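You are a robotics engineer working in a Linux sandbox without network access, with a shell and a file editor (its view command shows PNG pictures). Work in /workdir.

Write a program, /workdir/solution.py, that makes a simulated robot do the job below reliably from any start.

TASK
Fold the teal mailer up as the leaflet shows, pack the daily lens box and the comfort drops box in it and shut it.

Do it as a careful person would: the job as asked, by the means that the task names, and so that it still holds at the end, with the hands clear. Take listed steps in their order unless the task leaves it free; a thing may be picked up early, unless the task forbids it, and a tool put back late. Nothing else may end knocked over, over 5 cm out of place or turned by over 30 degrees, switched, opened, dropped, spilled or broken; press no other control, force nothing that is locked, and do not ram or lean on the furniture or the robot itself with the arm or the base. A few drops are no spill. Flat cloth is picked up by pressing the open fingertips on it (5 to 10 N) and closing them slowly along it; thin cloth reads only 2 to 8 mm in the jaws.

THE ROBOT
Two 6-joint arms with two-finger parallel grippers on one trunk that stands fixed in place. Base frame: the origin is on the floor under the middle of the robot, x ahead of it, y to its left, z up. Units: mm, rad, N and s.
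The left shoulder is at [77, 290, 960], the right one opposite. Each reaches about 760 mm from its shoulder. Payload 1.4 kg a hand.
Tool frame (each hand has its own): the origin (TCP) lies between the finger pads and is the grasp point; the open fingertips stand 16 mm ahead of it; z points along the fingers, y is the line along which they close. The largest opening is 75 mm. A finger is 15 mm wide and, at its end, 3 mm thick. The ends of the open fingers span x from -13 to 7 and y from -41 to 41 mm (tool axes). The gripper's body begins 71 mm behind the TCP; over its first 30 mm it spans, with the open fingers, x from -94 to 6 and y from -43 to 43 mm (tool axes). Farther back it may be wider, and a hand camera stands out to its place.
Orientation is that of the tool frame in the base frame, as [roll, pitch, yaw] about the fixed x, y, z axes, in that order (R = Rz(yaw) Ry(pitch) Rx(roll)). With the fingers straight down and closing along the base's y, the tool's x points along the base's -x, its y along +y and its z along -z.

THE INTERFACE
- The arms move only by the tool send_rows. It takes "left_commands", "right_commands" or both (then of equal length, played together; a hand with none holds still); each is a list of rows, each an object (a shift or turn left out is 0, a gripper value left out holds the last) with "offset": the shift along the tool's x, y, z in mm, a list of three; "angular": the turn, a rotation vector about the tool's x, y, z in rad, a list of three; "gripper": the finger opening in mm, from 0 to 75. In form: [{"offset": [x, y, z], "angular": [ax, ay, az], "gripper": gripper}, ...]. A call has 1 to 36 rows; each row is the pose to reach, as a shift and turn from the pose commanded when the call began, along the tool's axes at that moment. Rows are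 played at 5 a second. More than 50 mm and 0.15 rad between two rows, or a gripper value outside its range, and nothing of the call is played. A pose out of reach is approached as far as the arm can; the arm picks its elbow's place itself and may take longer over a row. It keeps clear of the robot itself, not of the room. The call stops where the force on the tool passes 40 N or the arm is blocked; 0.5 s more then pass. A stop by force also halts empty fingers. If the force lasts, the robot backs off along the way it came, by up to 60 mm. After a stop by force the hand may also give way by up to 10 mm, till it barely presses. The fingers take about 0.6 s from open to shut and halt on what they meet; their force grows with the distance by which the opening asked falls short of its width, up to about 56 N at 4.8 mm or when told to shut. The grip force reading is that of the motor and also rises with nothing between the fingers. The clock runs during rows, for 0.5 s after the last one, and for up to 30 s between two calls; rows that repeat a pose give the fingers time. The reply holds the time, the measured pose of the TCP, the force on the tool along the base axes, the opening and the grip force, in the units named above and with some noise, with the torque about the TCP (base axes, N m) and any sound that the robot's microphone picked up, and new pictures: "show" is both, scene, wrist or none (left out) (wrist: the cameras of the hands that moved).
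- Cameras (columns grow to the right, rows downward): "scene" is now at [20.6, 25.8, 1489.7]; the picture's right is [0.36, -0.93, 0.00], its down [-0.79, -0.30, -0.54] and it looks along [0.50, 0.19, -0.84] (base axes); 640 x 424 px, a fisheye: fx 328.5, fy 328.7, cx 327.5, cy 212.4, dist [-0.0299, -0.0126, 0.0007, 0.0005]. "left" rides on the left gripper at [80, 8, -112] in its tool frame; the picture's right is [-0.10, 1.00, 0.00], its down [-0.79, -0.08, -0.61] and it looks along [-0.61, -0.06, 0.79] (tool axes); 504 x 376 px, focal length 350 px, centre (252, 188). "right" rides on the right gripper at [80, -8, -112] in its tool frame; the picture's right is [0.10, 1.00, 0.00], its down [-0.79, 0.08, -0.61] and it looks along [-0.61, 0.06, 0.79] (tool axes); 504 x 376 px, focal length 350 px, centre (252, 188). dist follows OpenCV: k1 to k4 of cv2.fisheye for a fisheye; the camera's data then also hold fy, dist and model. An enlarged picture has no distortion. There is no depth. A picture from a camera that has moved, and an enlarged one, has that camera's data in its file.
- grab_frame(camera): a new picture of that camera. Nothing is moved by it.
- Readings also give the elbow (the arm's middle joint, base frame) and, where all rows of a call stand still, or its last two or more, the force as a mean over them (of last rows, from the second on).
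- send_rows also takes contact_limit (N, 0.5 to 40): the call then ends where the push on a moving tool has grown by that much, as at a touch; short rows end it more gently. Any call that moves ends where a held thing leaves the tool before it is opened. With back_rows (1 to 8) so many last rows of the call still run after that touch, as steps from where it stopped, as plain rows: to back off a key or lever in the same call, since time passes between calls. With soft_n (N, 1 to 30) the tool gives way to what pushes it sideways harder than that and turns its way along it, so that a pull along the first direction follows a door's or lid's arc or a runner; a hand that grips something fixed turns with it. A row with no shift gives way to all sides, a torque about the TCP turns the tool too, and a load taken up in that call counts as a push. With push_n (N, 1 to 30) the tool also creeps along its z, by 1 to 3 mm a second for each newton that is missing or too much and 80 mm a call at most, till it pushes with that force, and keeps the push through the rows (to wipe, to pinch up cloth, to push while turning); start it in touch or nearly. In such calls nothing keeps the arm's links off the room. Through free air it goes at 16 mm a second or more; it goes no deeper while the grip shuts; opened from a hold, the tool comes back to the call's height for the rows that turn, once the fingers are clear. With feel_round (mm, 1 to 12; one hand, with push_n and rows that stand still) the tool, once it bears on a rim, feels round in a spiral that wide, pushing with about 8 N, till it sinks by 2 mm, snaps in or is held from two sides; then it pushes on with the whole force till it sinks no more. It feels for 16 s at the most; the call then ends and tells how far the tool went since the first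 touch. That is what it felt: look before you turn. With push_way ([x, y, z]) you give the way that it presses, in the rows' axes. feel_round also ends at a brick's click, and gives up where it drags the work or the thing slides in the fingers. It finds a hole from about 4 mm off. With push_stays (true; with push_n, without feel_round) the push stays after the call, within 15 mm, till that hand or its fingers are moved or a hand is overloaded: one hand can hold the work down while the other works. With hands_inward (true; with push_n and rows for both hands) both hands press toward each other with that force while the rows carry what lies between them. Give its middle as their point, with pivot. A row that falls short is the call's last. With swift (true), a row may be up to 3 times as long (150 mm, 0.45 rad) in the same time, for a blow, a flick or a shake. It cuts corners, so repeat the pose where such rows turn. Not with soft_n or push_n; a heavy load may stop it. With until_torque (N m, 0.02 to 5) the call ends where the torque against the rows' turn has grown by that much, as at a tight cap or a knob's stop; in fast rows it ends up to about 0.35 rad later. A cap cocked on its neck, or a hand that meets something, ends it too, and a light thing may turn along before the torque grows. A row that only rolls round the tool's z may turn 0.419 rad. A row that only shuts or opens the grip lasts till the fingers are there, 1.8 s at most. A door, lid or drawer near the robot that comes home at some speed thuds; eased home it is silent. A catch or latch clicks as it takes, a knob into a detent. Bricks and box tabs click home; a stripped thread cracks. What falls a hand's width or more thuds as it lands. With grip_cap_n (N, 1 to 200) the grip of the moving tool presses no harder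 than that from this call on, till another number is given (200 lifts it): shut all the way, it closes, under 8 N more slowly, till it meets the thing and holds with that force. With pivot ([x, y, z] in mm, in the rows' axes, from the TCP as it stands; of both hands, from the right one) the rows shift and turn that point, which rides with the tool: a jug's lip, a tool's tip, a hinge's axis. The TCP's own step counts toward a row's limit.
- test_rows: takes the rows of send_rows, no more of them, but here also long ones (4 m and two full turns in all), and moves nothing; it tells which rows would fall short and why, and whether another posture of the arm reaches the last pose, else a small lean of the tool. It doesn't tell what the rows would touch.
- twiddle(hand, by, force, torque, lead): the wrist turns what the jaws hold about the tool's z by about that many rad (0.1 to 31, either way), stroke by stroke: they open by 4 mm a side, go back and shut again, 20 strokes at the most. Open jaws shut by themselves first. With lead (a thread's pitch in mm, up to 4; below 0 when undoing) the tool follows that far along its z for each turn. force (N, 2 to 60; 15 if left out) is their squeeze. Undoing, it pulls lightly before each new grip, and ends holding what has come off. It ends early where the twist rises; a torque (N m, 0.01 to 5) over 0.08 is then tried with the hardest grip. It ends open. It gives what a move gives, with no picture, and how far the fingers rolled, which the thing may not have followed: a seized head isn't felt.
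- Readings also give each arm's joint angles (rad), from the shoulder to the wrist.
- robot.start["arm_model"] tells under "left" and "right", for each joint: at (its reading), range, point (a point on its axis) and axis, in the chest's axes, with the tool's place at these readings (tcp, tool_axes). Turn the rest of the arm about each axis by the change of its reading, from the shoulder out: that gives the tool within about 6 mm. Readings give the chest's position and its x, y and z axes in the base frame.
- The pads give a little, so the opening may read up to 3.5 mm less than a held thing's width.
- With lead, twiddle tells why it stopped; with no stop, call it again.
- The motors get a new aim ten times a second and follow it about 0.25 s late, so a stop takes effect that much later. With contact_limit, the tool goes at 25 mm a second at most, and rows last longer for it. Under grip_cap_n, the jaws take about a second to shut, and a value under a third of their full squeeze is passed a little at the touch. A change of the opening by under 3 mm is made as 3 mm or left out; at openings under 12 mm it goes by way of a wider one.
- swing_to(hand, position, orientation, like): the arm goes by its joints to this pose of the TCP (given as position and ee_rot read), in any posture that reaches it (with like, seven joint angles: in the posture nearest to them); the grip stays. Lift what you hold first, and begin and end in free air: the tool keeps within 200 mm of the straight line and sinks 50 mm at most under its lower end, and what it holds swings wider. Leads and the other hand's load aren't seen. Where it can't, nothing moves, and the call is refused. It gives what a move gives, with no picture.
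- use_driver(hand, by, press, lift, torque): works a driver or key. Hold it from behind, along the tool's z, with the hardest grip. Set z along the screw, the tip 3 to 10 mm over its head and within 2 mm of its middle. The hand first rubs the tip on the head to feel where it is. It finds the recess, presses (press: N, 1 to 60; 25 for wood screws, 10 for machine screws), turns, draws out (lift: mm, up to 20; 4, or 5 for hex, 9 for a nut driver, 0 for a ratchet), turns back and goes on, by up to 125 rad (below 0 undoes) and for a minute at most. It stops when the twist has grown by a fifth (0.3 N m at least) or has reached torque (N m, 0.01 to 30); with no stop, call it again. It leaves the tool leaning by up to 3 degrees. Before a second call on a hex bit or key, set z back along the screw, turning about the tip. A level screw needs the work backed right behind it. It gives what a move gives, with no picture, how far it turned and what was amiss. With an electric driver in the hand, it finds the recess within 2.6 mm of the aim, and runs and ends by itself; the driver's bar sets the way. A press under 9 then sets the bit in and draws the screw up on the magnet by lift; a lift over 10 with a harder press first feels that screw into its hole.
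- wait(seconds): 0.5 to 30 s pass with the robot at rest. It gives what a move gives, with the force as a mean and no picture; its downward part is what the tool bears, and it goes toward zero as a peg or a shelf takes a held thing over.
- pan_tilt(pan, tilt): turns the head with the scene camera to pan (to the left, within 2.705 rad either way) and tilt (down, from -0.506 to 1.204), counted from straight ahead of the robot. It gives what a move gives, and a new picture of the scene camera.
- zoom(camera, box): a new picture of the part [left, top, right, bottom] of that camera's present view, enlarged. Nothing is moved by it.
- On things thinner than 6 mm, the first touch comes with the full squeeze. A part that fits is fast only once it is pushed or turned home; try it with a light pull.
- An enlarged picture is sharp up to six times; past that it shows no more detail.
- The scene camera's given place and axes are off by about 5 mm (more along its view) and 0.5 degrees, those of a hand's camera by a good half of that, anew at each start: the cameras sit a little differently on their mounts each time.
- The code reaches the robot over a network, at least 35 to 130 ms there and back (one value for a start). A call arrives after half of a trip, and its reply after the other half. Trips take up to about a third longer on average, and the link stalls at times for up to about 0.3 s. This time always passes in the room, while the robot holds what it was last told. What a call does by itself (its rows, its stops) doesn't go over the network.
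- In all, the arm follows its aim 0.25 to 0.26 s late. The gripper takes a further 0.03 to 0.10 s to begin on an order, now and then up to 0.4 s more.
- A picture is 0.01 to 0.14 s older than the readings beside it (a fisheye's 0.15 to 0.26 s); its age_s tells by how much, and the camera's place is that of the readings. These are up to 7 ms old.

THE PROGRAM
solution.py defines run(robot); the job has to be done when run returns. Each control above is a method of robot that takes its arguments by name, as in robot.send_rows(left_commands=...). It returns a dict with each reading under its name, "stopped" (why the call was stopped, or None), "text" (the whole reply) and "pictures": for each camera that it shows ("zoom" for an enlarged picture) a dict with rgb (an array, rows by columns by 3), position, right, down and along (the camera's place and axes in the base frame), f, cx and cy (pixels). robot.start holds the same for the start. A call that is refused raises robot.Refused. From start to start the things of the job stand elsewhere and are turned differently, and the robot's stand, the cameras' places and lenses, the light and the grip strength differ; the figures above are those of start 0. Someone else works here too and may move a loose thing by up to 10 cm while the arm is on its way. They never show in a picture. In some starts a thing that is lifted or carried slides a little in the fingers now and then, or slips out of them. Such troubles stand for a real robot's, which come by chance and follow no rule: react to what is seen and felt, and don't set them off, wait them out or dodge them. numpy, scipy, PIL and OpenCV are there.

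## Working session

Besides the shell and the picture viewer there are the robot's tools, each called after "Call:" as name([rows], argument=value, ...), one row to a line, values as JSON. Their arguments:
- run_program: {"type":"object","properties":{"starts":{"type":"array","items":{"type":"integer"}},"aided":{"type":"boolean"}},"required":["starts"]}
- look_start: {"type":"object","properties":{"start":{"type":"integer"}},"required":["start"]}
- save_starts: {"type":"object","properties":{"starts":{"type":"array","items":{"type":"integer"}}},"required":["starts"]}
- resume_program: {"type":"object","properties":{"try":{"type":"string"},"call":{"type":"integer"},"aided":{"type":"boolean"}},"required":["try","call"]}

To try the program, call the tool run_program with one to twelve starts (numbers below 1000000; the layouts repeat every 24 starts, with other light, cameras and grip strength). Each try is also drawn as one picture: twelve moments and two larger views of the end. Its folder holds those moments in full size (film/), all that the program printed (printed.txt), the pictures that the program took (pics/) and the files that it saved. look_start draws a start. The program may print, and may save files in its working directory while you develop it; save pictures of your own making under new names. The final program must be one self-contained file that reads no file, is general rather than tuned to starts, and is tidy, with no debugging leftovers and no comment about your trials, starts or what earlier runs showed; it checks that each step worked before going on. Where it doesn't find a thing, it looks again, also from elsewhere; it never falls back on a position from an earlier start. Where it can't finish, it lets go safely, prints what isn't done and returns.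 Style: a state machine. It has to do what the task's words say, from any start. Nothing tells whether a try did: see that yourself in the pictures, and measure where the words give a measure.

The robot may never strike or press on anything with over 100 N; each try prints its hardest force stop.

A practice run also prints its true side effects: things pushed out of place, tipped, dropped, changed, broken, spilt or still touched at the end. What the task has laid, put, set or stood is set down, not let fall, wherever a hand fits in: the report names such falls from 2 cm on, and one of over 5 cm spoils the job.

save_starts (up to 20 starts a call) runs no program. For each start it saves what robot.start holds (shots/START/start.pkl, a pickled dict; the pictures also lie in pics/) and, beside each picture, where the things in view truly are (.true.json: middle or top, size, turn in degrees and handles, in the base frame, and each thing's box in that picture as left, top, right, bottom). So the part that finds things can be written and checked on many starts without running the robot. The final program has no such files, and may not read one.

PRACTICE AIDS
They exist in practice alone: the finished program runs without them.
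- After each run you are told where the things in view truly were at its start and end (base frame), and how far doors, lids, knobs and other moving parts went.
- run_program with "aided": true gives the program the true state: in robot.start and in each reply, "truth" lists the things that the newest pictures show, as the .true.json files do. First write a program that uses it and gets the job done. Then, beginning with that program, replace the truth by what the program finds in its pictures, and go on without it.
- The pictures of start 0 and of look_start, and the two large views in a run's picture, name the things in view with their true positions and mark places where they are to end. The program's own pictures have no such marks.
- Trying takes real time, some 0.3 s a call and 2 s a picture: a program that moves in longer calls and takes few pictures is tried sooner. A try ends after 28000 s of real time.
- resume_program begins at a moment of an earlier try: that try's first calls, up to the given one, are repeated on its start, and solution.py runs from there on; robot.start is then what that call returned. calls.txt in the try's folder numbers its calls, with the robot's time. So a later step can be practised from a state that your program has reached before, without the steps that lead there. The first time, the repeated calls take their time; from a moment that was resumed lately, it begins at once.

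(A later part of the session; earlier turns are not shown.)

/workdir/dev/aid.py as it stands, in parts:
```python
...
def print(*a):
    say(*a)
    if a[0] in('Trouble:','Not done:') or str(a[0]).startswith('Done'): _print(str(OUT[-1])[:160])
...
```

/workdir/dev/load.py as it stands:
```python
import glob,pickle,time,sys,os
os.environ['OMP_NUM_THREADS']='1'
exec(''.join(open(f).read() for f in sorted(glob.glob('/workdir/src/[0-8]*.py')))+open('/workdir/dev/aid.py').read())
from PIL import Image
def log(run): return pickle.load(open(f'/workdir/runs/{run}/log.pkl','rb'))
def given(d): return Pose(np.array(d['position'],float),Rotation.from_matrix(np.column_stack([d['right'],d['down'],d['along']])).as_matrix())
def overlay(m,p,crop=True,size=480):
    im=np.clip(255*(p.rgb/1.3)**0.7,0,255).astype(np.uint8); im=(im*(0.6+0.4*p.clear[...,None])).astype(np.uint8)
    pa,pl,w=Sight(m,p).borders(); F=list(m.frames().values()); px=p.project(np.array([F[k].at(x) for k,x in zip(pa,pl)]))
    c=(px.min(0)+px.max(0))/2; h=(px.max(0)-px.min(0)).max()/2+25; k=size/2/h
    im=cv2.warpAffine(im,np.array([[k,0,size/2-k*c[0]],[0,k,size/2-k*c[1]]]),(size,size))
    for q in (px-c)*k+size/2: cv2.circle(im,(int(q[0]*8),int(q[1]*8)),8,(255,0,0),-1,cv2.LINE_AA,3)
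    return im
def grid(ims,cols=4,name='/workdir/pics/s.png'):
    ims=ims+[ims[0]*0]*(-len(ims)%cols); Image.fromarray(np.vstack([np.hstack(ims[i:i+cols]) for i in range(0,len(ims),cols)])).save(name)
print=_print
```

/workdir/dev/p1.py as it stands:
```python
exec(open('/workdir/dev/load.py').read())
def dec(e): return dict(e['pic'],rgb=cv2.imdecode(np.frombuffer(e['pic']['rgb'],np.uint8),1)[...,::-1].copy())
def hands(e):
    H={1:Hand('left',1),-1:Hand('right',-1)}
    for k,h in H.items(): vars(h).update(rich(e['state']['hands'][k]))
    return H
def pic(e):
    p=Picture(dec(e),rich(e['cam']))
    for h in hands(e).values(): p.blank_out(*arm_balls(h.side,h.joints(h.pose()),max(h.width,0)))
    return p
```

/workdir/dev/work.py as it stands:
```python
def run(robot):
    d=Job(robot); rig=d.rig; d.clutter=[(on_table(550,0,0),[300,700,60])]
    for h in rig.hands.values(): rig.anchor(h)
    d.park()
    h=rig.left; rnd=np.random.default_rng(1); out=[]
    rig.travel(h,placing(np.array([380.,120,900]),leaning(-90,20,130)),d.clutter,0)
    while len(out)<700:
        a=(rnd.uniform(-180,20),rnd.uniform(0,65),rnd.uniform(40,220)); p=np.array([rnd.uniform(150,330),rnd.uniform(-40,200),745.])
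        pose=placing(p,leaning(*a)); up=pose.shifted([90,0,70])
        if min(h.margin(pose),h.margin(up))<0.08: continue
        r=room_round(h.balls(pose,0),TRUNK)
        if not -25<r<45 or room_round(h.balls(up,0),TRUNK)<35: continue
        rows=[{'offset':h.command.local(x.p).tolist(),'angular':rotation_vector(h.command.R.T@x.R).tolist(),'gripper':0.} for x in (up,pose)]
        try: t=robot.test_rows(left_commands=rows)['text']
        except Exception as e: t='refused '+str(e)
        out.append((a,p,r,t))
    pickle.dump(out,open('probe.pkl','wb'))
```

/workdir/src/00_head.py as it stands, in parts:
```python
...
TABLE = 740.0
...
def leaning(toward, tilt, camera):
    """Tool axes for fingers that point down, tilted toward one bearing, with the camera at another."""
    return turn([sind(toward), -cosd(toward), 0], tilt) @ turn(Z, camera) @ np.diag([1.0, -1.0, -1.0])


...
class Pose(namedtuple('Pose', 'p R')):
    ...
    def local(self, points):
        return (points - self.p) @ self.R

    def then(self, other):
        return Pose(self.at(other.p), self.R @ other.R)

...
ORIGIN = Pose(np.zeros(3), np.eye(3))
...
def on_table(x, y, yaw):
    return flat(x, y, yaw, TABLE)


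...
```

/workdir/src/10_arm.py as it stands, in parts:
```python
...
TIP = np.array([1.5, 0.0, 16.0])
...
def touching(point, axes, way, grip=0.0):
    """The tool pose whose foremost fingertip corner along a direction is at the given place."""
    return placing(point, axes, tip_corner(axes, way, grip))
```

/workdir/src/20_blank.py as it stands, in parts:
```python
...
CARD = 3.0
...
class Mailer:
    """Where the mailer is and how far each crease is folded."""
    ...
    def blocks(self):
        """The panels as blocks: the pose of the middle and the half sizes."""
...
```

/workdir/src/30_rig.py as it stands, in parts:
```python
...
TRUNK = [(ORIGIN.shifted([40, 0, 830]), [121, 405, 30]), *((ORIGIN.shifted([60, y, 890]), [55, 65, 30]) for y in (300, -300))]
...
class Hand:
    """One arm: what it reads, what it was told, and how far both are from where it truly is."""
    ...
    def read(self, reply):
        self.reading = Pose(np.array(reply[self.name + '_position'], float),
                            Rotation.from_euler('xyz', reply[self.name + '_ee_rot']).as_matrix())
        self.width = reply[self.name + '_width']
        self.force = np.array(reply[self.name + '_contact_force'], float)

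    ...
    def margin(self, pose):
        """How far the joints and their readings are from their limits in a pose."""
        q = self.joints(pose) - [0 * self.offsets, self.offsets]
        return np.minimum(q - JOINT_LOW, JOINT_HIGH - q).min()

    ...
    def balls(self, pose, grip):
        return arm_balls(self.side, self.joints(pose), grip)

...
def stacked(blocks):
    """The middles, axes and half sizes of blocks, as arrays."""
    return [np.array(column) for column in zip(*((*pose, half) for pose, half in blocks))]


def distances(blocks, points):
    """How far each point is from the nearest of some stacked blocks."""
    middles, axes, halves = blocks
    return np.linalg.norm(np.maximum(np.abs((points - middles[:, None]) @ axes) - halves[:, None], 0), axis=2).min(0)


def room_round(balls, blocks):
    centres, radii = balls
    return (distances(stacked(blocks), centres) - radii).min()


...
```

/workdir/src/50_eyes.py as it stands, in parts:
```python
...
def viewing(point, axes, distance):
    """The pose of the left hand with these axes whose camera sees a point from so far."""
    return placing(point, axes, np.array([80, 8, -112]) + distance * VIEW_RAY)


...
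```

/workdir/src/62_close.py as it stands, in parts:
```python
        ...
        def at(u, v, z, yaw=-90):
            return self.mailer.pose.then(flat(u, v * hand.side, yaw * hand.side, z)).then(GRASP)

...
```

```bash
cd /workdir && sed -n 1,62p src/40_vision.py; cat > /tmp/s8.py <<'E'
exec(open('/workdir/dev/p1.py').read())
h=Hand('left',1); T=stacked(TRUNK)
for a in (48,55):
  B=stacked(Mailer(ORIGIN,{'back':a}).blocks())
  for u,t,cam in ((0,0,180),(8,0,180),(12,0,180),(12,0,150),(20,0,150),(20,0,135),(20,0,210),(35,0,180),(0,-8,180)):
    spot=touching(np.array([u,120,CARD]),leaning(0,t,cam),-Z); out=[]
    for y in (-50,50):
        P=on_table(188+88,y,0); pose=P.then(spot); c,r=h.balls(pose,0); far=np.linalg.norm(c-pose.at(TIP),axis=1)>45
        out+=[h.margin(pose),min((distances(T,c+Z*k)-r).min() for k in (0,22)),(distances(B,P.local(c[far]))-r[far]).min(),2*(P.local(c)[:,1]-r).min()]
    print(a,(u,t,cam),np.round(out,2).tolist())
for tw,t,cam in every((0,-90,180),(0,15,25),(90,120)):
  for x in (215,):
    pose=viewing(np.array([x,0,TABLE]),leaning(tw,t,cam),270); c,r=h.balls(pose,0)
    print((tw,t,cam),round(h.margin(pose),2),round(room_round((c,r),TRUNK)),round((c[:,2]-r).min()-TABLE),np.round(pose.at(80,8,-112)))
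E
python3 /tmp/s8.py
```

```text
# ---------------------------------------------------------------- seeing

MAP_CORNER = np.array([-120, -222])


def panel_map():
    """For each square millimetre of the flat blank, the index of its panel, or -1."""
    labels = np.full((444, 400), -1, np.int16)
    for index, panel in enumerate(PANELS.values()):
        cv2.fillPoly(labels, [np.round((panel.outline - MAP_CORNER) * 16).astype(np.int32)], index, shift=4)
    return labels


PANEL_MAP = panel_map()


def panel_at(points):
    columns, rows = np.clip(np.round(points[..., :2] - MAP_CORNER), 0, (399, 443)).astype(int).T
    return PANEL_MAP[rows, columns].T


def rim_pieces(length=6.0):
    """The panels' rims in short pieces: panel, middle, half its run, the way out, and whether it is a cut edge."""
    pieces = []
    for index, panel in enumerate(PANELS.values()):
        sense = np.sign(cv2.contourArea(panel.outline.astype(np.float32), oriented=True))
        for a, b in zip(panel.outline, np.roll(panel.outline, -1, axis=0)):
            count = max(1, round(np.linalg.norm(b - a) / length))
            run = np.array([*(b - a) / count, 0])
            out = sense * unit(cross(run, Z))
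            for middle in np.array([*a, CARD / 2]) + run * (np.arange(count)[:, None] + 0.5):
                pieces.append((index, middle, run / 2, out, panel_at(middle + 1.2 * out) in (-1, index)))
    return [np.array(column) for column in zip(*pieces)]


RIM_PANEL, RIM_MIDDLE, RIM_RUN, RIM_OUT, RIM_CUT = rim_pieces()


def sample(image, pixels):
    pixels = pixels.astype(np.float32).reshape(len(pixels), -1, 2)
    return cv2.remap(image, pixels, None, cv2.INTER_LINEAR, borderMode=cv2.BORDER_REPLICATE)


def fill(image, polygons, value):
    for polygon in np.round(np.clip(polygons, -4000, 4000) * 16).astype(np.int32):
        cv2.fillPoly(image, [polygon], value, shift=4)


class Picture:
    """A picture without distortion, with its colours taken relative to the grey table."""

    def __init__(self, data, pose):
        self.pose, self.f, self.centre = pose, data['f'], np.array([data['cx'], data['cy']])
        rgb = cv2.GaussianBlur(data['rgb'].astype(np.float32), (0, 0), 0.7)
        self.clear, self.glare = np.ones(rgb.shape[:2], np.float32), rgb.min(2) > 205
        grid = np.mgrid[0:rgb.shape[1]:8, 0:rgb.shape[0]:8].reshape(2, -1).T
        colours, ahead = rgb[grid[:, 1], grid[:, 0]], self.on_level(grid, TABLE)[:, 0]
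        grey = (colours.min(1) > 0.6 * colours.max(1)) & (colours.min(1) > 45) & (ahead > 310) & (ahead < 750)
        self.rgb = rgb / (np.median(colours[grey], axis=0) if grey.sum() > 50 else np.float32(rgb.mean()))
        red, green, blue = cv2.split(self.rgb)
        self.tint = np.minimum(green, 1.1 * blue) - red
        self.teal = np.clip((self.tint - 0.3 * green) / (green + 0.06) / 0.3, -1, 1)       # 0 where it is too dark to tell
48 (0, 0, 180) [0.99, 12.83, 28.2, 79.05, 0.78, 12.83, 28.2, 102.44]
48 (8, 0, 180) [0.98, 19.36, 26.16, 80.3, 0.81, 19.36, 26.16, 103.66]
48 (12, 0, 180) [0.97, 22.82, 23.18, 80.92, 0.83, 22.82, 23.18, 104.25]
48 (12, 0, 150) [0.95, 36.56, 22.91, 37.3, 0.84, 36.56, 22.91, 58.33]
48 (20, 0, 150) [0.94, 44.1, 16.97, 38.5, 0.87, 44.1, 16.97, 59.57]
48 (20, 0, 135) [0.94, 59.24, 22.02, 20.48, 0.87, 59.24, 22.02, 40.63]
48 (20, 0, 210) [0.87, 38.9, 15.11, 123.53, 0.8, 38.9, 15.11, 123.53]
48 (35, 0, 180) [0.93, 44.03, 6.09, 84.34, 0.92, 44.03, 6.09, 107.42]
48 (0, -8, 180) [0.85, 35.56, 16.11, 83.28, 0.92, 35.56, 16.11, 106.46]
55 (0, 0, 180) [0.99, 12.83, 22.27, 79.05, 0.78, 12.83, 22.27, 102.44]
55 (8, 0, 180) [0.98, 19.36, 15.72, 80.3, 0.81, 19.36, 15.72, 103.66]
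55 (12, 0, 180) [0.97, 22.82, 12.44, 80.92, 0.83, 22.82, 12.44, 104.25]
55 (12, 0, 150) [0.95, 36.56, 10.34, 37.3, 0.84, 36.56, 10.34, 58.33]
55 (20, 0, 150) [0.94, 44.1, 3.78, 38.5, 0.87, 44.1, 3.78, 59.57]
55 (20, 0, 135) [0.94, 59.24, 9.35, 20.48, 0.87, 59.24, 9.35, 40.63]
55 (20, 0, 210) [0.87, 38.9, 1.74, 123.53, 0.8, 38.9, 1.74, 123.53]
55 (35, 0, 180) [0.93, 44.03, -6.4, 84.34, 0.92, 44.03, -6.4, 107.42]
55 (0, -8, 180) [0.85, 35.56, 4.73, 83.28, 0.92, 35.56, 4.73, 106.46]
(0, 0, 90) 0.58 48 116 [226. 113. 986.]
(0, 0, 120) 0.58 33 116 [168. 104. 986.]
(0, 15, 90) 0.72 14 112 [162. 113. 980.]
(0, 15, 120) 0.73 -2 107 [106. 104. 965.]
(0, 25, 90) 0.78 -8 105 [121. 113. 967.]
(0, 25, 120) 0.78 -8 98 [ 68. 104. 943.]
(-90, 0, 90) 0.58 48 116 [226. 113. 986.]
(-90, 0, 120) 0.58 33 116 [168. 104. 986.]
(-90, 15, 90) 0.84 44 103 [226. 173. 948.]
(-90, 15, 120) 0.84 31 103 [168. 164. 951.]
(-90, 25, 90) 0.61 43 90 [226. 207. 915.]
(-90, 25, 120) 0.62 29 91 [168. 198. 919.]
(180, 0, 90) 0.58 48 116 [226. 113. 986.]
(180, 0, 120) 0.58 33 116 [168. 104. 986.]
(180, 15, 90) 0.37 81 111 [289. 113. 975.]
(180, 15, 120) 0.37 65 115 [233. 104. 990.]
(180, 25, 90) 0.18 102 103 [329. 113. 958.]
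(180, 25, 120) 0.18 86 110 [276. 104. 983.]
```

```bash
cd /workdir && ls && wc -l src/* && cat dev/final.py dev/mk.sh dev/ed.py
```

```text
__pycache__
backup
dev
pics
runs
shots
solution.py
src
start0
   132 src/00_head.py
   106 src/10_arm.py
    76 src/20_blank.py
   332 src/30_rig.py
   200 src/40_vision.py
    81 src/45_things.py
   112 src/50_eyes.py
   706 src/60_job.py
   287 src/62_close.py
    96 src/70_machine.py
  2128 total
import glob,re
parts=[open(f).read() for f in sorted(glob.glob('/workdir/src/[0-8]*.py'))]
s=parts[0].rstrip('\n')
for p in parts[1:]:
    p=p.strip('\n'); s+=('\n\n' if p.startswith('    ') else '\n\n\n')+p
s=''.join(l+'\n' for l in s.split('\n') if 'self.note(' not in l)
open('/workdir/solution.py','w').write(s)
#!/bin/bash
# usage: mk.sh  (overrides on stdin)
cd /workdir; cat > dev/work.py; cat src/[0-8]*.py dev/aid.py dev/work.py > solution.py; python3 -m py_compile solution.py; python3 -m pyflakes <(cat src/[0-8]*.py) 2>/dev/null | head
def sub(f,*pairs):
    f='/workdir/src/'+f if '/' not in f else f
    import glob; f=glob.glob(f+'*')[0]; s=open(f).read()
    for a,b in zip(pairs[::2],pairs[1::2]):
        assert a in s,(f,a)
        s=s.replace(a,b)
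    open(f,'w').write(s)
def cut(f,a,b,new):
    import glob; f=glob.glob('/workdir/src/'+f+'*')[0]; s=open(f).read(); i=s.index(a); j=s.index(b,i) if b else len(s)
    open(f,'w').write(s[:i]+new+s[j:])
```

```bash
cd /workdir && cat src/60_job.py
```

```text
# ---------------------------------------------------------------- the job

FRONT_RIM = 117.0   # from the middle of the base to the rim of the flat front wall
BENCH_X = 385.0     # how far ahead of the robot the mailer is best worked on
BENCH_SHIFT = 50.0  # and how far to either side it may be
OVERHANG = 29.0     # how far the blank stands out over the table's edge when it is tipped
LID_REACH = 80.0    # how far from its crease the lid is pushed

BENCH_TOLERANCES = (16, 20, 6)     # mm along and across, and degrees
EAR_FOLDED = 68.0   # from this angle on, the rising side wall takes an ear along
UPRIGHT = 84.0      # and from this one on, the back wall lets a side wall be latched
LATCHED = {'outer': 89.6, 'top': 81.0, 'inner': 98.3, 'front ear': 90.0, 'back ear': 90.0}
SPRUNG = {'outer': 50.0, 'top': 42.0, 'inner': 68.0}     # a rolled wall that is let go without its tabs in their slots

# How far a fit may shift (mm) and turn (degrees) the mailer.
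ON_TABLE, TIPPED = (10, 10, 0.5, 0.7, 0.7, 5), (10, 10, 5, 1, 4, 5)

# How the left hand leans (toward, tilt, camera) while it pushes an ear to 0, 40, 80, 115 and 150 degrees.
EAR_LEANS = {'back': ([-89, -88, -55, -42, -34], [57, 58, 62, 62, 60], [153, 161, 182, 184, 178]),
             'front': ([-76, -76, -88, -92, -94], [50, 50, 48, 48, 47], [72, 64, 72, 87, 95])}
# The same for a wing, from -30 degrees on.
WING_LEANS = ([-91, -75, -62, -43, -22, -17], [68, 72, 71, 66, 62, 62], [162, 160, 160, 160, 160, 160])
# The angles of lid and tuck, and how far from its crease the tuck is pushed, on the lid's way down.
LID_WAY = [(10, 68, 25), (26, 66, 28), (34, 68, 37), (38, 92, 37), (42, 116, 37), (46, 118, 37), (58, 118, 36), (67, 108, 30)]
# The tool in a product's frame: off its middle, so that the gripper's body stays over it.
GRASP = placing(np.array([-17.0, 0, 5]), leaning(0, 0, 180))


def of_side(angles, side):
    return {(name, side): angle for name, angle in angles.items()}


def back_way(angle):
    """Along the back wall from its crease, and square to its inner face, in the mailer's frame."""
    return X * cosd(angle) + Z * sind(angle), Z * cosd(angle) - X * sind(angle)


def front_way(angle):
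    """Along the front wall from its crease, and square to its inner face, in the mailer's frame."""
    return Z * sind(angle) - X * cosd(angle), Z * cosd(angle) + X * sind(angle)


def outer_face(name, angles, u, v):
    """Where a place on a panel's outer face is in the mailer's frame at these angles, and which way is inward there."""
    frame = Mailer(ORIGIN, angles).frames()[name]
    return frame.at(u, v, 0), frame.R[:, 2]


def tipped_back(angle):
    """The mailer's frame, in itself, when the base is tipped up about its back crease."""
    return flat(54, 0, 0).then(Pose(np.zeros(3), turn(Y, angle))).then(flat(-54, 0, 0))


def astride_side(u, z, lean):
    """The left hand with the left ears or the whole left wall between its fingers, which point down and to the back."""
    return placing(np.array([u, 85, z]), pointing([sind(lean), 0, -cosd(lean)], Y), (7, 0, 16))


def across_lid(tilt, lean=42):
    """Tool axes for the left hand closing across the lid's hinge, tilted toward the back and leaning inward."""
    return pointing([sind(tilt) * cosd(lean), -sind(lean), -cosd(tilt) * cosd(lean)], np.array([cosd(tilt), 0, sind(tilt)]))


class Job:
    """The steps of the job, and what is known of the things on the table."""

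    def __init__(self, robot):
        self.rig = Rig(robot)
        self.eyes = Eyes(self.rig)
        self.hands = self.rig.hands
        self.mailer = None
        self.edge = self.bench = None   # the table's edge in front of the work, and where the mailer is best worked on
        self.clutter = []
        self.free = []                  # the creases that have been folded and are not held by anything
        self.former = {}                # the angles that the creases last worked on had before
        self.latched = []               # the sides whose walls are held by their tabs
        self.lying = {}                 # the poses of the products on the table
        self.packed = []
        self.carried = None             # the hand that holds a product, and the way back to where it was
        self.tuck_set = False           # whether the tuck has been bent since the lid was last lifted by it
        self.lid_down = False           # whether the lid has been swung down
        self.lid_home = False           # and whether it was felt to go all the way

    # ------------------------------------------------------------ looking

    def expect(self, angles):
        """Notes where some creases will come to rest if the work on them goes well."""
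        self.former.update({name: self.mailer.angles[name] for name in angles if name not in self.former})
        self.free += [name for name in angles if name not in self.free]
        self.mailer = self.mailer.folded(angles)

    def lock(self, angles):
        """Notes that some creases are held at these angles."""
        self.mailer = self.mailer.folded(angles)
        self.free = [name for name in self.free if name not in angles]
        self.former = {name: angle for name, angle in self.former.items() if name not in angles}

    def sightings(self, leeway):
        """Fits of the mailer, first where and as it should be, then as it was before, then anywhere on the table."""
        guesses = [self.mailer]
        if self.former:
            guesses += [self.mailer.folded({name: angle + share * (self.mailer.angles[name] - angle)
                                            for name, angle in self.former.items()}) for share in (0, 0.5)]
        spans = {}
        for name in sorted(self.free, key=list(PANELS).index):
            angles = [guess.angles[name] for guess in guesses]
            spans[name] = (min(angles) - 21, max(angles) + 21)
        picture = self.eyes.from_head(np.vstack([guess.corners() for guess in guesses]), 35)
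        for guess in guesses:
            yield fit(guess, picture, spans, leeway)
        overview = self.eyes.overview()
        for guess in guesses:
            guess = locate(guess, overview, 160, steps(-60, 60, 5))
            yield fit(guess, self.eyes.from_head(guess.corners(), 35), spans, leeway)

    def sight(self, leeway=ON_TABLE):
        """The mailer as the head sees it."""
        best, best_share = None, 0.0
        for seen, share in self.sightings(leeway):
            if share > best_share:
                best, best_share = seen, share
            if share > 0.72:
                break
        if best_share < 0.55:
            raise Trouble('the mailer cannot be made out')
        return best

    def look(self, leeway=ON_TABLE):
        seen = self.sight(leeway)
        self.mailer, self.former = Mailer(levelled(seen.pose), seen.angles), {}

    def confirm(self):
        """Makes sure, just before a hand touches it, that the mailer is still where it was."""
        seen = self.sight()
        distance, angle = levelled(seen.pose).gap(self.mailer.pose)
        if distance > 6 or angle > 0.05:
            self.mailer = Mailer(levelled(seen.pose), self.mailer.angles)
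            raise Trouble('the mailer has been moved')

    def look_at_lid(self):
        """Measures the angles of lid and tuck from the side, as they do not show well from above."""
        for hand in sorted(self.hands.values(), key=lambda hand: hand.side * self.mailer.pose.p[1]):
            with suppress(Trouble):
                self.look()
            self.travel(hand, self.placed(viewing(np.array([-15, 0, 85]), leaning(-90, 32, 90), 360), hand.side), 0)
            self.rig.go({hand: [hand.aim]}, hold=1)
            seen, share = fit_lid(self.mailer, self.eyes.from_hand(hand, masked=True))
            self.park(hand)
            if share > 0.6:
                self.lock({name: seen.angles[name] for name in ('lid', 'tuck')})
                return
        raise Trouble('the lid cannot be made out')

    def find(self, product):
        """Looks for a product on the table: from the head where it last lay and all over, then from the hands."""
        def pictures():
            if product in self.lying:
                yield self.eyes.from_head(self.lying[product].p, 130)
            yield self.eyes.overview()
            for side in self.hands:
                yield self.eyes.from_head([(250, 100 * side, TABLE), (600, 600 * side, TABLE)], 20)
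            for hand in self.hands.values():
                yield self.eyes.from_hand(hand)
            for hand, y in every(self.hands.values(), (400, 120)):
                self.travel(hand, placing(np.array([350, y, TABLE + 190]), leaning(0, 15, 180)).mirrored(hand.side))
                yield self.eyes.from_hand(hand)

        for picture in pictures():
            pose = find_product(product, picture)
            if pose is not None:
                self.lying[product] = pose
                return pose
        raise Trouble(f'the {product.name} is not to be seen')

    def take_stock(self):
        """With the hands out of the way, finds the mailer and the products that are yet to be packed."""
        self.park()
        if self.lid_down:
            self.look_at_lid()
        self.look()
        for product in PRODUCTS[len(self.packed):]:
            if product is PRODUCTS[len(self.packed)] and len(self.latched) == 2 and self.lies_inside(product):
                self.packed.append(product)
                self.lying.pop(product, None)
                return
            self.find(product)

    def find_blank(self):
        """Searches the table for the flat blank: straight ahead, then with the head turned to either side."""
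        for pan in (0, 20, -20):
            self.eyes.turn_head(pan)
            in_sight = Mailer(on_table(450 * cosd(pan), 450 * sind(pan), 0))
            self.mailer = locate(in_sight, self.eyes.overview(), 200, steps(-90, 90, 5))
            with suppress(Trouble):
                return self.sight((20, 20, 8, 0.7, 0.7, 10))
        raise Trouble('the blank is not to be seen')

    def survey(self):
        """Finds the blank, calibrates hands and cameras on it, and finds the table's edge and what lies about."""
        rig, eyes = self.rig, self.eyes
        self.mailer, self.clutter = None, [(on_table(550, 0, 0), [300, 700, 60])]
        for hand in self.hands.values():
            rig.anchor(hand)
        self.park()
        seen = self.find_blank()
        eyes.level(seen.pose)
        self.mailer, bearings = Mailer(levelled(seen.pose)), []
        behind_blank = (on_table(self.mailer.corners()[:, 0].max() + 60, 0, 0), [50, 700, 300])
        self.clutter.append(behind_blank)
        for hand in self.hands.values():
            for pose in calibration_views(hand, self.mailer.pose):
                self.travel(hand, pose, 0)
                rig.go({hand: [hand.aim]}, hold=1)
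                bearings.append(eyes.bearing(hand, self.mailer.pose))
            self.park(hand)
            self.confirm()
        eyes.calibrate([bearing for bearing in bearings if bearing])
        for hand in self.hands.values():
            hand.forget()
            rig.anchor(hand)
        self.look()
        self.clutter = [*find_clutter(eyes.overview()), behind_blank]
        edge = find_edge(eyes.from_head([(220, -260, TABLE), (340, 260, TABLE)], 20))
        if edge is None:
            raise Trouble('the table\'s edge is not to be seen')
        self.edge = edge.shifted(edge.R[:, 1] * (np.clip(self.mailer.pose.p[1], -BENCH_SHIFT, BENCH_SHIFT) - edge.p[1]))
        self.bench = on_table(max(BENCH_X, self.edge.p[0] + 85), self.edge.p[1], 0)

    # ------------------------------------------------------------ moves that many steps share

    def placed(self, pose, side=1):
        """A pose given in the mailer's frame for its left half, taken to that side in the room."""
        return self.mailer.pose.then(pose.mirrored(side))

    def on_side(self, way, side):
        return Way(self.placed(way.pose, side), way.grip, self.way(way.push * [1, side, 1]))

    def way(self, *direction):
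        return self.mailer.pose.R @ np.ravel(direction)

    def roomier_side(self, poses):
        """The side whose hand is freer, of its joints' limits and of the clutter, in the poses that a function gives for it."""
        def freedom(hand, pose):
            eased = hand.relieved(pose)
            if hand.margin(eased) < JOINT_ROOM / 2:
                return -100
            room = room_round(hand.balls(eased, 75), self.clutter)
            return min(room, 35) + 30 * min(hand.margin(eased), 0.3) - 60 * pose.gap(eased)[1]
        return max(self.hands, key=lambda side: min(freedom(self.hands[side], pose) for pose in poses(side)))

    def travel(self, hand, pose, grip=None):
        """Takes a hand to a pose, round all that is known to be on the table."""
        products = [(pose.shifted(Z * product.size[2] / 2), np.divide(product.size, 2)) for product, pose in self.lying.items()]
        self.rig.travel(hand, pose, self.clutter + products + (self.mailer.blocks() if self.mailer else []), grip)

    def park(self, *hands):
        for hand in hands or self.hands.values():
            if hand.aim.pose.gap(PARKED.mirrored(hand.side))[0] > 10:
                self.travel(hand, PARKED.mirrored(hand.side))
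                self.rig.anchor(hand)

    def hover(self, hand, pose, grip, height=22):
        """Brings a hand straight over a pose."""
        self.travel(hand, pose.shifted(Z * height), grip)

    def press(self, poses, newtons):
        """Sets hovering hands {hand: pose} down and presses."""
        self.rig.go({hand: [Way(pose.shifted(Z * 5))] for hand, pose in poses.items()}, pace=12)
        self.rig.settle(*poses, tolerance=1.5)
        self.rig.go({hand: [Way(pose), Way(pose, push=-Z * newtons / 2), Way(pose, push=-Z * newtons)]
                     for hand, pose in poses.items()}, pace=4, hold=1)

    def lift(self, *hands, by=Z * 22):
        self.rig.go({hand: [Way(hand.aim.pose), Way(hand.aim.pose.shifted(by))] for hand in hands}, pace=15)

    def hold_down(self, hand, pose, grip, newtons):
        self.hover(hand, pose, grip)
        self.confirm()
        self.press({hand: pose}, newtons)

    def pinch(self, hand):
        self.rig.settle(hand)
        self.rig.set_grip(hand, 0)
        self.note('pinched')
        self.check_pinch(hand)

    def check_pinch(self, hand):
        if hand.width < 0.8:
            raise Trouble('there is no card between the fingers')

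    def back_off(self):
        """Puts down what is carried, lets go, and draws both hands straight back from wherever they are."""
        rig = self.rig
        for hand in self.hands.values():
            hand.aim = Way(hand.pose())
        if self.carried:
            (hand, way_back), self.carried = self.carried, None
            rig.follow({hand: [Way(pose.shifted(Z * 45 * (pose.p[2] > TABLE + 60))) for pose in way_back]}, pace=15)
        for hand in sorted(self.hands.values(), key=Hand.gripping):
< truncated lines 300-437 >
...    self.confirm()
        rig.go({helper: [Way(self.on_back_of_blank(-side, angle)) for angle in steps(tip, 6, 6)]}, pace=10)
        self.press({helper: self.on_back_of_blank(-side, 0)}, 6)
        self.note('tipped')
        astride = self.astride_front(side, 0, tip)
        blocks = Mailer(self.mailer.pose.then(tipped_back(tip)), self.mailer.angles).blocks()
        rig.travel(worker, astride.shifted(self.way(front_way(tip)[0] * 55)), self.clutter + blocks, 50)
        rig.move(worker, astride, pace=15)
        self.pinch(worker)
        self.lift(helper, by=self.way(0, -60 * side, 120))
        self.expect({'front': 48})
        rig.go({worker: [Way(self.astride_front(side, 92 * share, tip * (1 - share)), push=-Z * 6 * share)
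                         for share in steps(0, 1, 0.08)]}, hold=8)
        self.note('bent')
        rig.ease(worker, [Way(self.astride_front(side, angle)) for angle in steps(88, 58, 6)])
        rig.set_grip(worker, 40)
        self.lift(worker, by=self.way(front_way(65)[0] * 55))

    def outside_front(self, side, angle, push=0.0):
        """The hand of that side astride the front wall, its near finger against the wall's outer face."""
        tilt, lean, grip, depth = (np.interp(angle, [30, 60, 90, 120, 145], row) for row in (
            [30, 28, 20, 15, 10], [25, 30, 34, 36, 36], [75, 75, 50, 30, 30], [18, 18, 14, 10, 9]))
        along, inward = front_way(angle)
        down = X * sind(tilt) - Z * cosd(tilt)
        axes = pointing(down * cosd(lean) - Y * sind(lean), cross(down, Y))
        rim = [-54, 22, CARD / 2] + 62 * along - inward * CARD / 2
        tip = rim + depth * (down if angle < 90 - tilt else -along)
        return self.on_side(Way(placing(tip, axes, (7, -grip / 2, 16)), grip, inward * push), side)

    def crease_front_wall(self):
        """Hooks the raised front wall and folds it far over, so that it springs back to about upright."""
        first = self.mailer.angles['front'] - 10
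        side = 1 if self.mailer.pose.p[1] > 0 else -1
        rig, worker, holder = self.rig, self.hands[side], self.hands[-side]
        self.park(worker)
        self.hold_down(holder, self.placed(touching(np.array([17, 36, CARD]), leaning(-110, 39, 75), -Z), -side), 0, 25)
        hooked = self.outside_front(side, first).pose
        beside = hooked.shifted(self.way(-12, 0, 2))
        self.hover(worker, beside, 75, 35)
        rig.go({worker: [Way(beside), Way(hooked)]}, pace=8)
        self.note('hooked')
        self.expect({'front': 90, ('front ear', 1): -9, ('front ear', -1): -9})
        rig.go({holder: [holder.aim._replace(push=self.way(-3, 0, -25))],
                worker: [self.outside_front(side, angle, min((angle - first) / 5, 4)) for angle in steps(first, first + 25, 5)]})
        rig.strive(worker, [self.outside_front(side, angle, 5) for angle in steps(first + 30, 140, 5)], 13)
        rig.strive(worker, [self.outside_front(side, angle)._replace(push=self.way(2, 0, -9)) for angle in steps(143, 150, 3)], 18)
        self.note('over')
        rig.wait(8)
        rig.ease(worker, [self.outside_front(side, angle) for angle in steps(150, 140, 4)])
        rig.go({worker: [self.outside_front(side, angle) for angle in steps(135, 75, 5)]})
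        self.lift(worker, by=self.way(-10, 10 * side, 45))
        self.lift(holder, by=self.way(0, -25 * side, 25))

    # ------------------------------------------------------------ ears

    def behind_ear(self, wall, side, angle, push=0.0):
        """The hand of that side with its fingertips against the outer face of an ear, low down."""
        axes, ear = leaning(*(np.interp(angle, [0, 40, 80, 115, 150], row) for row in EAR_LEANS[wall])), (wall + ' ear', 1)
        if wall == 'back':      # this wall gives way to the push, which lifts the ear's lower edge toward the fingertips
            end, slope = 1, min(self.mailer.angles['back'], 67) + np.interp(angle, [30, 80, 115, 150], [13, 0, 0, 11])
        else:
            end, slope = -1, 87
        spot, inward = outer_face(ear, {ear: max(angle, 0), wall: slope}, 69.5 * end + 1.5, 119)
        spot = spot + min(angle, 0) * np.array([-0.75 * end, 0, 0]) - Y * np.interp(angle, [-25, 0], [10, 0])
        return self.on_side(Way(touching(spot, axes, inward), 0, inward * push), side)

    def pinch_front(self, hand):
        """Takes the upright front wall from above."""
        astride = self.astride_front(hand.side, min(self.mailer.angles['front'], 88))
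        self.travel(hand, astride.shifted(Z * 58), 36)
        self.confirm()
        self.rig.move(hand, astride.shifted(Z * 2), pace=15)
        self.pinch(hand)

    def bear_down(self, hand):
        """Sets the pinched mailer down with its front wall upright, and presses it on the table."""
        upright = self.astride_front(hand.side, 87)
        self.check_pinch(hand)
        self.rig.go({hand: [Way(upright.shifted(Z * 3)), *(Way(upright, push=-Z * newtons) for newtons in (0, 10, 20))]}, pace=12)
        self.check_pinch(hand)

    def hold_front(self, hand):
        self.pinch_front(hand)
        self.bear_down(hand)
        self.look()

    def let_go_front(self, hand):
        self.rig.go({hand: [Way(hand.aim.pose)]})
        self.rig.set_grip(hand, 30)
        self.lift(hand, by=Z * 58)

    def crease_ears(self, side):
        """Folds both ears of a side far in, so that they spring back to about square."""
        rig, worker, holder = self.rig, self.hands[side], self.hands[-side]
        self.hold_front(holder)
        for wall in ('back', 'front'):
            if self.mailer.angles[wall + ' ear', side] > EAR_FOLDED:
                continue
            first = min(self.mailer.angles[wall + ' ear', side], 0) - 25
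            start = self.behind_ear(wall, side, first).pose
            self.travel(worker, start.shifted(self.way(0, 25 * side, 12)), 0)
            rig.move(worker, start, pace=15)
            self.expect({(wall + ' ear', side): 85})
            rig.go({worker: [self.behind_ear(wall, side, angle, np.clip(angle / 10, 0, 1.5)) for angle in steps(first, 20, 8)]})
            rig.strive(worker, [self.behind_ear(wall, side, angle, 2) for angle in steps(28, 152, 8)], 7, stride=3)
            self.note('over')
            rig.wait(6)
            rig.ease(worker, [self.behind_ear(wall, side, angle) for angle in steps(150, 60, 8)])
            self.lift(worker, by=self.way(-8, 25 * side, 25))
        self.let_go_front(holder)

    # ------------------------------------------------------------ side walls

    def astride_back_ear(self, side, angle):
        """The hand of that side with the back ear alone between its fingers, while the back wall is at this angle."""
        return self.placed(tipped_back(90 - angle).then(astride_side(29, 25, 45)), side)

    def over_back_ear(self, hand):
        astride = self.astride_back_ear(hand.side, self.mailer.angles['back'])
        self.travel(hand, astride.shifted(-60 * astride.R[:, 2]), 36)

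    def hold_back_ear(self, hand):
        """Takes the back ear that the hand is over, and holds the mailer down by it."""
        self.rig.move(hand, self.astride_back_ear(hand.side, self.mailer.angles['back']), pace=15)
        self.pinch(hand)
        self.draw_ear_down(hand)

    def draw_ear_down(self, hand):
        """Draws a pinched back ear down on the base, which sets the back wall upright."""
        first = self.mailer.angles['back']
        self.expect({'back': 90})
        self.rig.go({hand: [Way(self.astride_back_ear(hand.side, first + share * (91 - first)), push=-Z * 10 * share)
                            for share in steps(0, 1, 0.2)]})
        self.rig.move(hand, hand.aim.pose, push=-Z * 16, hold=1)
        self.note('held')
        self.look()

    def let_go_back_ear(self, hand):
        """Opens while the mailer is still pressed down a little, so that it does not swing about the ear."""
        self.rig.move(hand, hand.aim.pose, push=-Z * 7)
        self.rig.set_grip(hand, 24)
        self.lift(hand, by=self.way(-40, 0, 55))

    def rolling_side(self, side, fold, push=0.0):
        """The hand of that side on a side wall whose three creases are folded by so many degrees in all."""
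        inward_lean, forward_lean, u = (np.interp(fold, [20, 50, 90, 120, 200, 250], row) for row in (
            [58, 52, 22, 0, 0, 0], [0, 0, 20, 35, 35, 43], [-30, -30, -22, -14, -12, 12]))
        axes = pointing([np.tan(np.radians(forward_lean)), -np.tan(np.radians(inward_lean)), -1], Y)
        over = max(fold - 90, 0)
        top = min(0.8 * over, 88)
        angles = {('outer', 1): min(fold, 90), ('top', 1): top, ('inner', 1): over - top}
        ramp = 103 - inward_lean
        if fold < ramp:
            rim, inward = outer_face(('inner', 1), angles, u, 218)
            spot = rim - 22 * (Y * cosd(ramp) + Z * sind(ramp))
        else:
            spot, inward = outer_face(('inner', 1), angles, u, np.interp(fold, [50, 100, 150, 195, 245], [196, 196, 180, 180, 203]))
        grip = np.interp(fold, [115, 165], [0, 44]) if fold < 180 else np.interp(fold, [180, 225, 270], [106, 96, 93]) - spot[1]
        tip = (np.interp(fold, [90, 150], [1.5, 7]), -grip / 2 - np.interp(fold, [150, 210], [2.5, 0]), 16)
        return self.on_side(Way(placing(spot, axes, tip), grip, inward * push), side)

    def round_side(self, side, angle, curl=0.0):
        """The hand of that side round a curled side wall: one finger keeps it at this angle, the other curls it (0 to 1)."""
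        spot, inward = outer_face(('outer', 1), {('outer', 1): angle}, -14 + 26 * curl, 138 - 25 * curl)
        forward, across = (np.interp(angle, [35, 90], row) for row in ([0.3, 0.6], [1.2, 0.55]))
        axes, grip = pointing([forward + 0.3 * curl, across * (curl - 1), -1], Y), 75 - 50 * curl
        return self.on_side(Way(placing(spot, axes, (7, grip / 2, 16)), grip, 2 * inward - 3 * curl * Z), side)

    def raise_flat_side(self, side):
        """Lifts the mailer to get a fingertip under a flat side wall, sets it down, and raises and curls the wall."""
        rig, worker, holder = self.rig, self.hands[side], self.hands[-side]
        under = self.rolling_side(side, 20).pose
        outside = under.shifted(self.way(0, 40 * side, 8))
        self.pinch_front(holder)
        self.hover(worker, outside, 0)
        raised = holder.aim.pose.shifted(Z * 50) if self.latched else self.astride_front(-side, 72).shifted(Z * 85)
        rig.go({holder: [Way(holder.aim.pose), Way(raised)]}, pace=15)
        self.check_pinch(holder)
        rig.go({worker: [Way(outside), Way(under)]}, pace=12)
        self.note('under')
        self.bear_down(holder)
        self.look()
        self.expect(of_side(SPRUNG, side))
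        rig.strive(worker, [self.rolling_side(side, fold, 2) for fold in steps(20, 90, 5)], 6, stride=4)
        self.note('90')
        rig.strive(worker, [self.rolling_side(side, fold, 5) for fold in steps(96, 180, 7)], 14)
        self.note('180')

    def set_back_upright(self, side):
        """While one hand keeps the first side wall curled, the other goes from the front wall to a back ear."""
        rig, worker, holder = self.rig, self.hands[side], self.hands[-side]
        self.expect({('outer', side): 90, ('top', side): 65, ('inner', side): 27})
        self.let_go_front(holder)
        self.look()
        self.over_back_ear(holder)
        self.hold_back_ear(holder)
        if self.mailer.angles['back'] < UPRIGHT:    # give the other back ear more room under the curled wall
            rig.ease(worker, [self.rolling_side(side, fold) for fold in steps(180, 150, 6)])
            self.note('eased')
            self.draw_ear_down(holder)
            rig.strive(worker, [self.rolling_side(side, fold, 5) for fold in steps(152, 180, 7)], 14)
            self.note('again')
        self.expect(of_side(SPRUNG, side))

    def roll_flat_side(self, side):
        """Rolls a side wall that lies flat until it is between the fingers."""
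        rig, worker = self.rig, self.hands[side]
        self.raise_flat_side(side)
        if not self.latched:
            self.set_back_upright(side)
        rig.strive(worker, [self.rolling_side(side, fold)._replace(push=-Z * 6) for fold in steps(187, 215, 7)], 14)
        self.note('215')
        rig.ease(worker, [self.rolling_side(side, fold) for fold in steps(222, 250, 7)])
        self.note('250')

    def roll_curled_side(self, side):
        """Rolls a side wall that has sprung back until it is between the fingers."""
        rig, worker, holder = self.rig, self.hands[side], self.hands[-side]
        if self.latched:
            self.hold_front(holder)
        else:
            self.over_back_ear(holder)
            self.confirm()
            self.hold_back_ear(holder)
        first = self.mailer.angles['outer', side] - 10
        start = self.round_side(side, first).pose
        self.travel(worker, start.shifted(-45 * start.R[:, 2]), 75)
        rig.move(worker, start, pace=12)
        self.note('round')
        rig.strive(worker, [self.round_side(side, angle) for angle in steps(first, 90, 5)], 6, stride=4)
        self.note('90')
        rig.strive(worker, [self.round_side(side, 90, curl) for curl in steps(0.1, 1, 0.08)], 8)
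        self.note('curled')

    def seat_tabs(self, hand):
        """Squeezes a rolled wall until its tabs are over their slots, then leans the gripper's body on its top."""
        def astride(*place):
            return self.placed(astride_side(*place), hand.side)

        rig, tabs = self.rig, 2 * len(self.latched) + 2
        for z in (14, 12, 10):
            rig.move(hand, astride(16, z, 43), 30, pace=4)
            rig.set_grip(hand, 0)
            rig.wait(1)
            self.note('shut')
            if hand.width < 11:
                break
        rig.set_grip(hand, 0, newtons=10)
        rig.go({hand: [Way(astride(18, 17, 47)), Way(astride(21, 21, 52))]}, pace=2, hold=1)
        for z in steps(20, 8, 1.2):
            if rig.clicks >= tabs or hand.force[2] > 31 or not rig.follow({hand: [Way(astride(21, z, 52), push=-Z * 8)]}, hold=2):
                break
        self.note('pressed')
        rig.move(hand, astride(21, 20, 52))
        rig.set_grip(hand, 30)
        return rig.clicks >= tabs

    def roll_side_wall(self, side):
        """Raises a side wall, rolls its inner half over the ears and squeezes its tabs into their slots."""
        worker, holder, angles = self.hands[side], self.hands[-side], self.mailer.angles
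        roll = self.roll_curled_side if angles['top', side] + angles['inner', side] > 45 else self.roll_flat_side
        let_go = self.let_go_front if self.latched else self.let_go_back_ear
        roll(side)
        if self.seat_tabs(worker):
            self.latched.append(side)
            self.lock(of_side(LATCHED, side))
        self.lift(worker, by=self.way(-45, 0, 65))
        let_go(holder)
        if len(self.latched) == 2:
            self.lock({'front': 90, 'back': 91})
```

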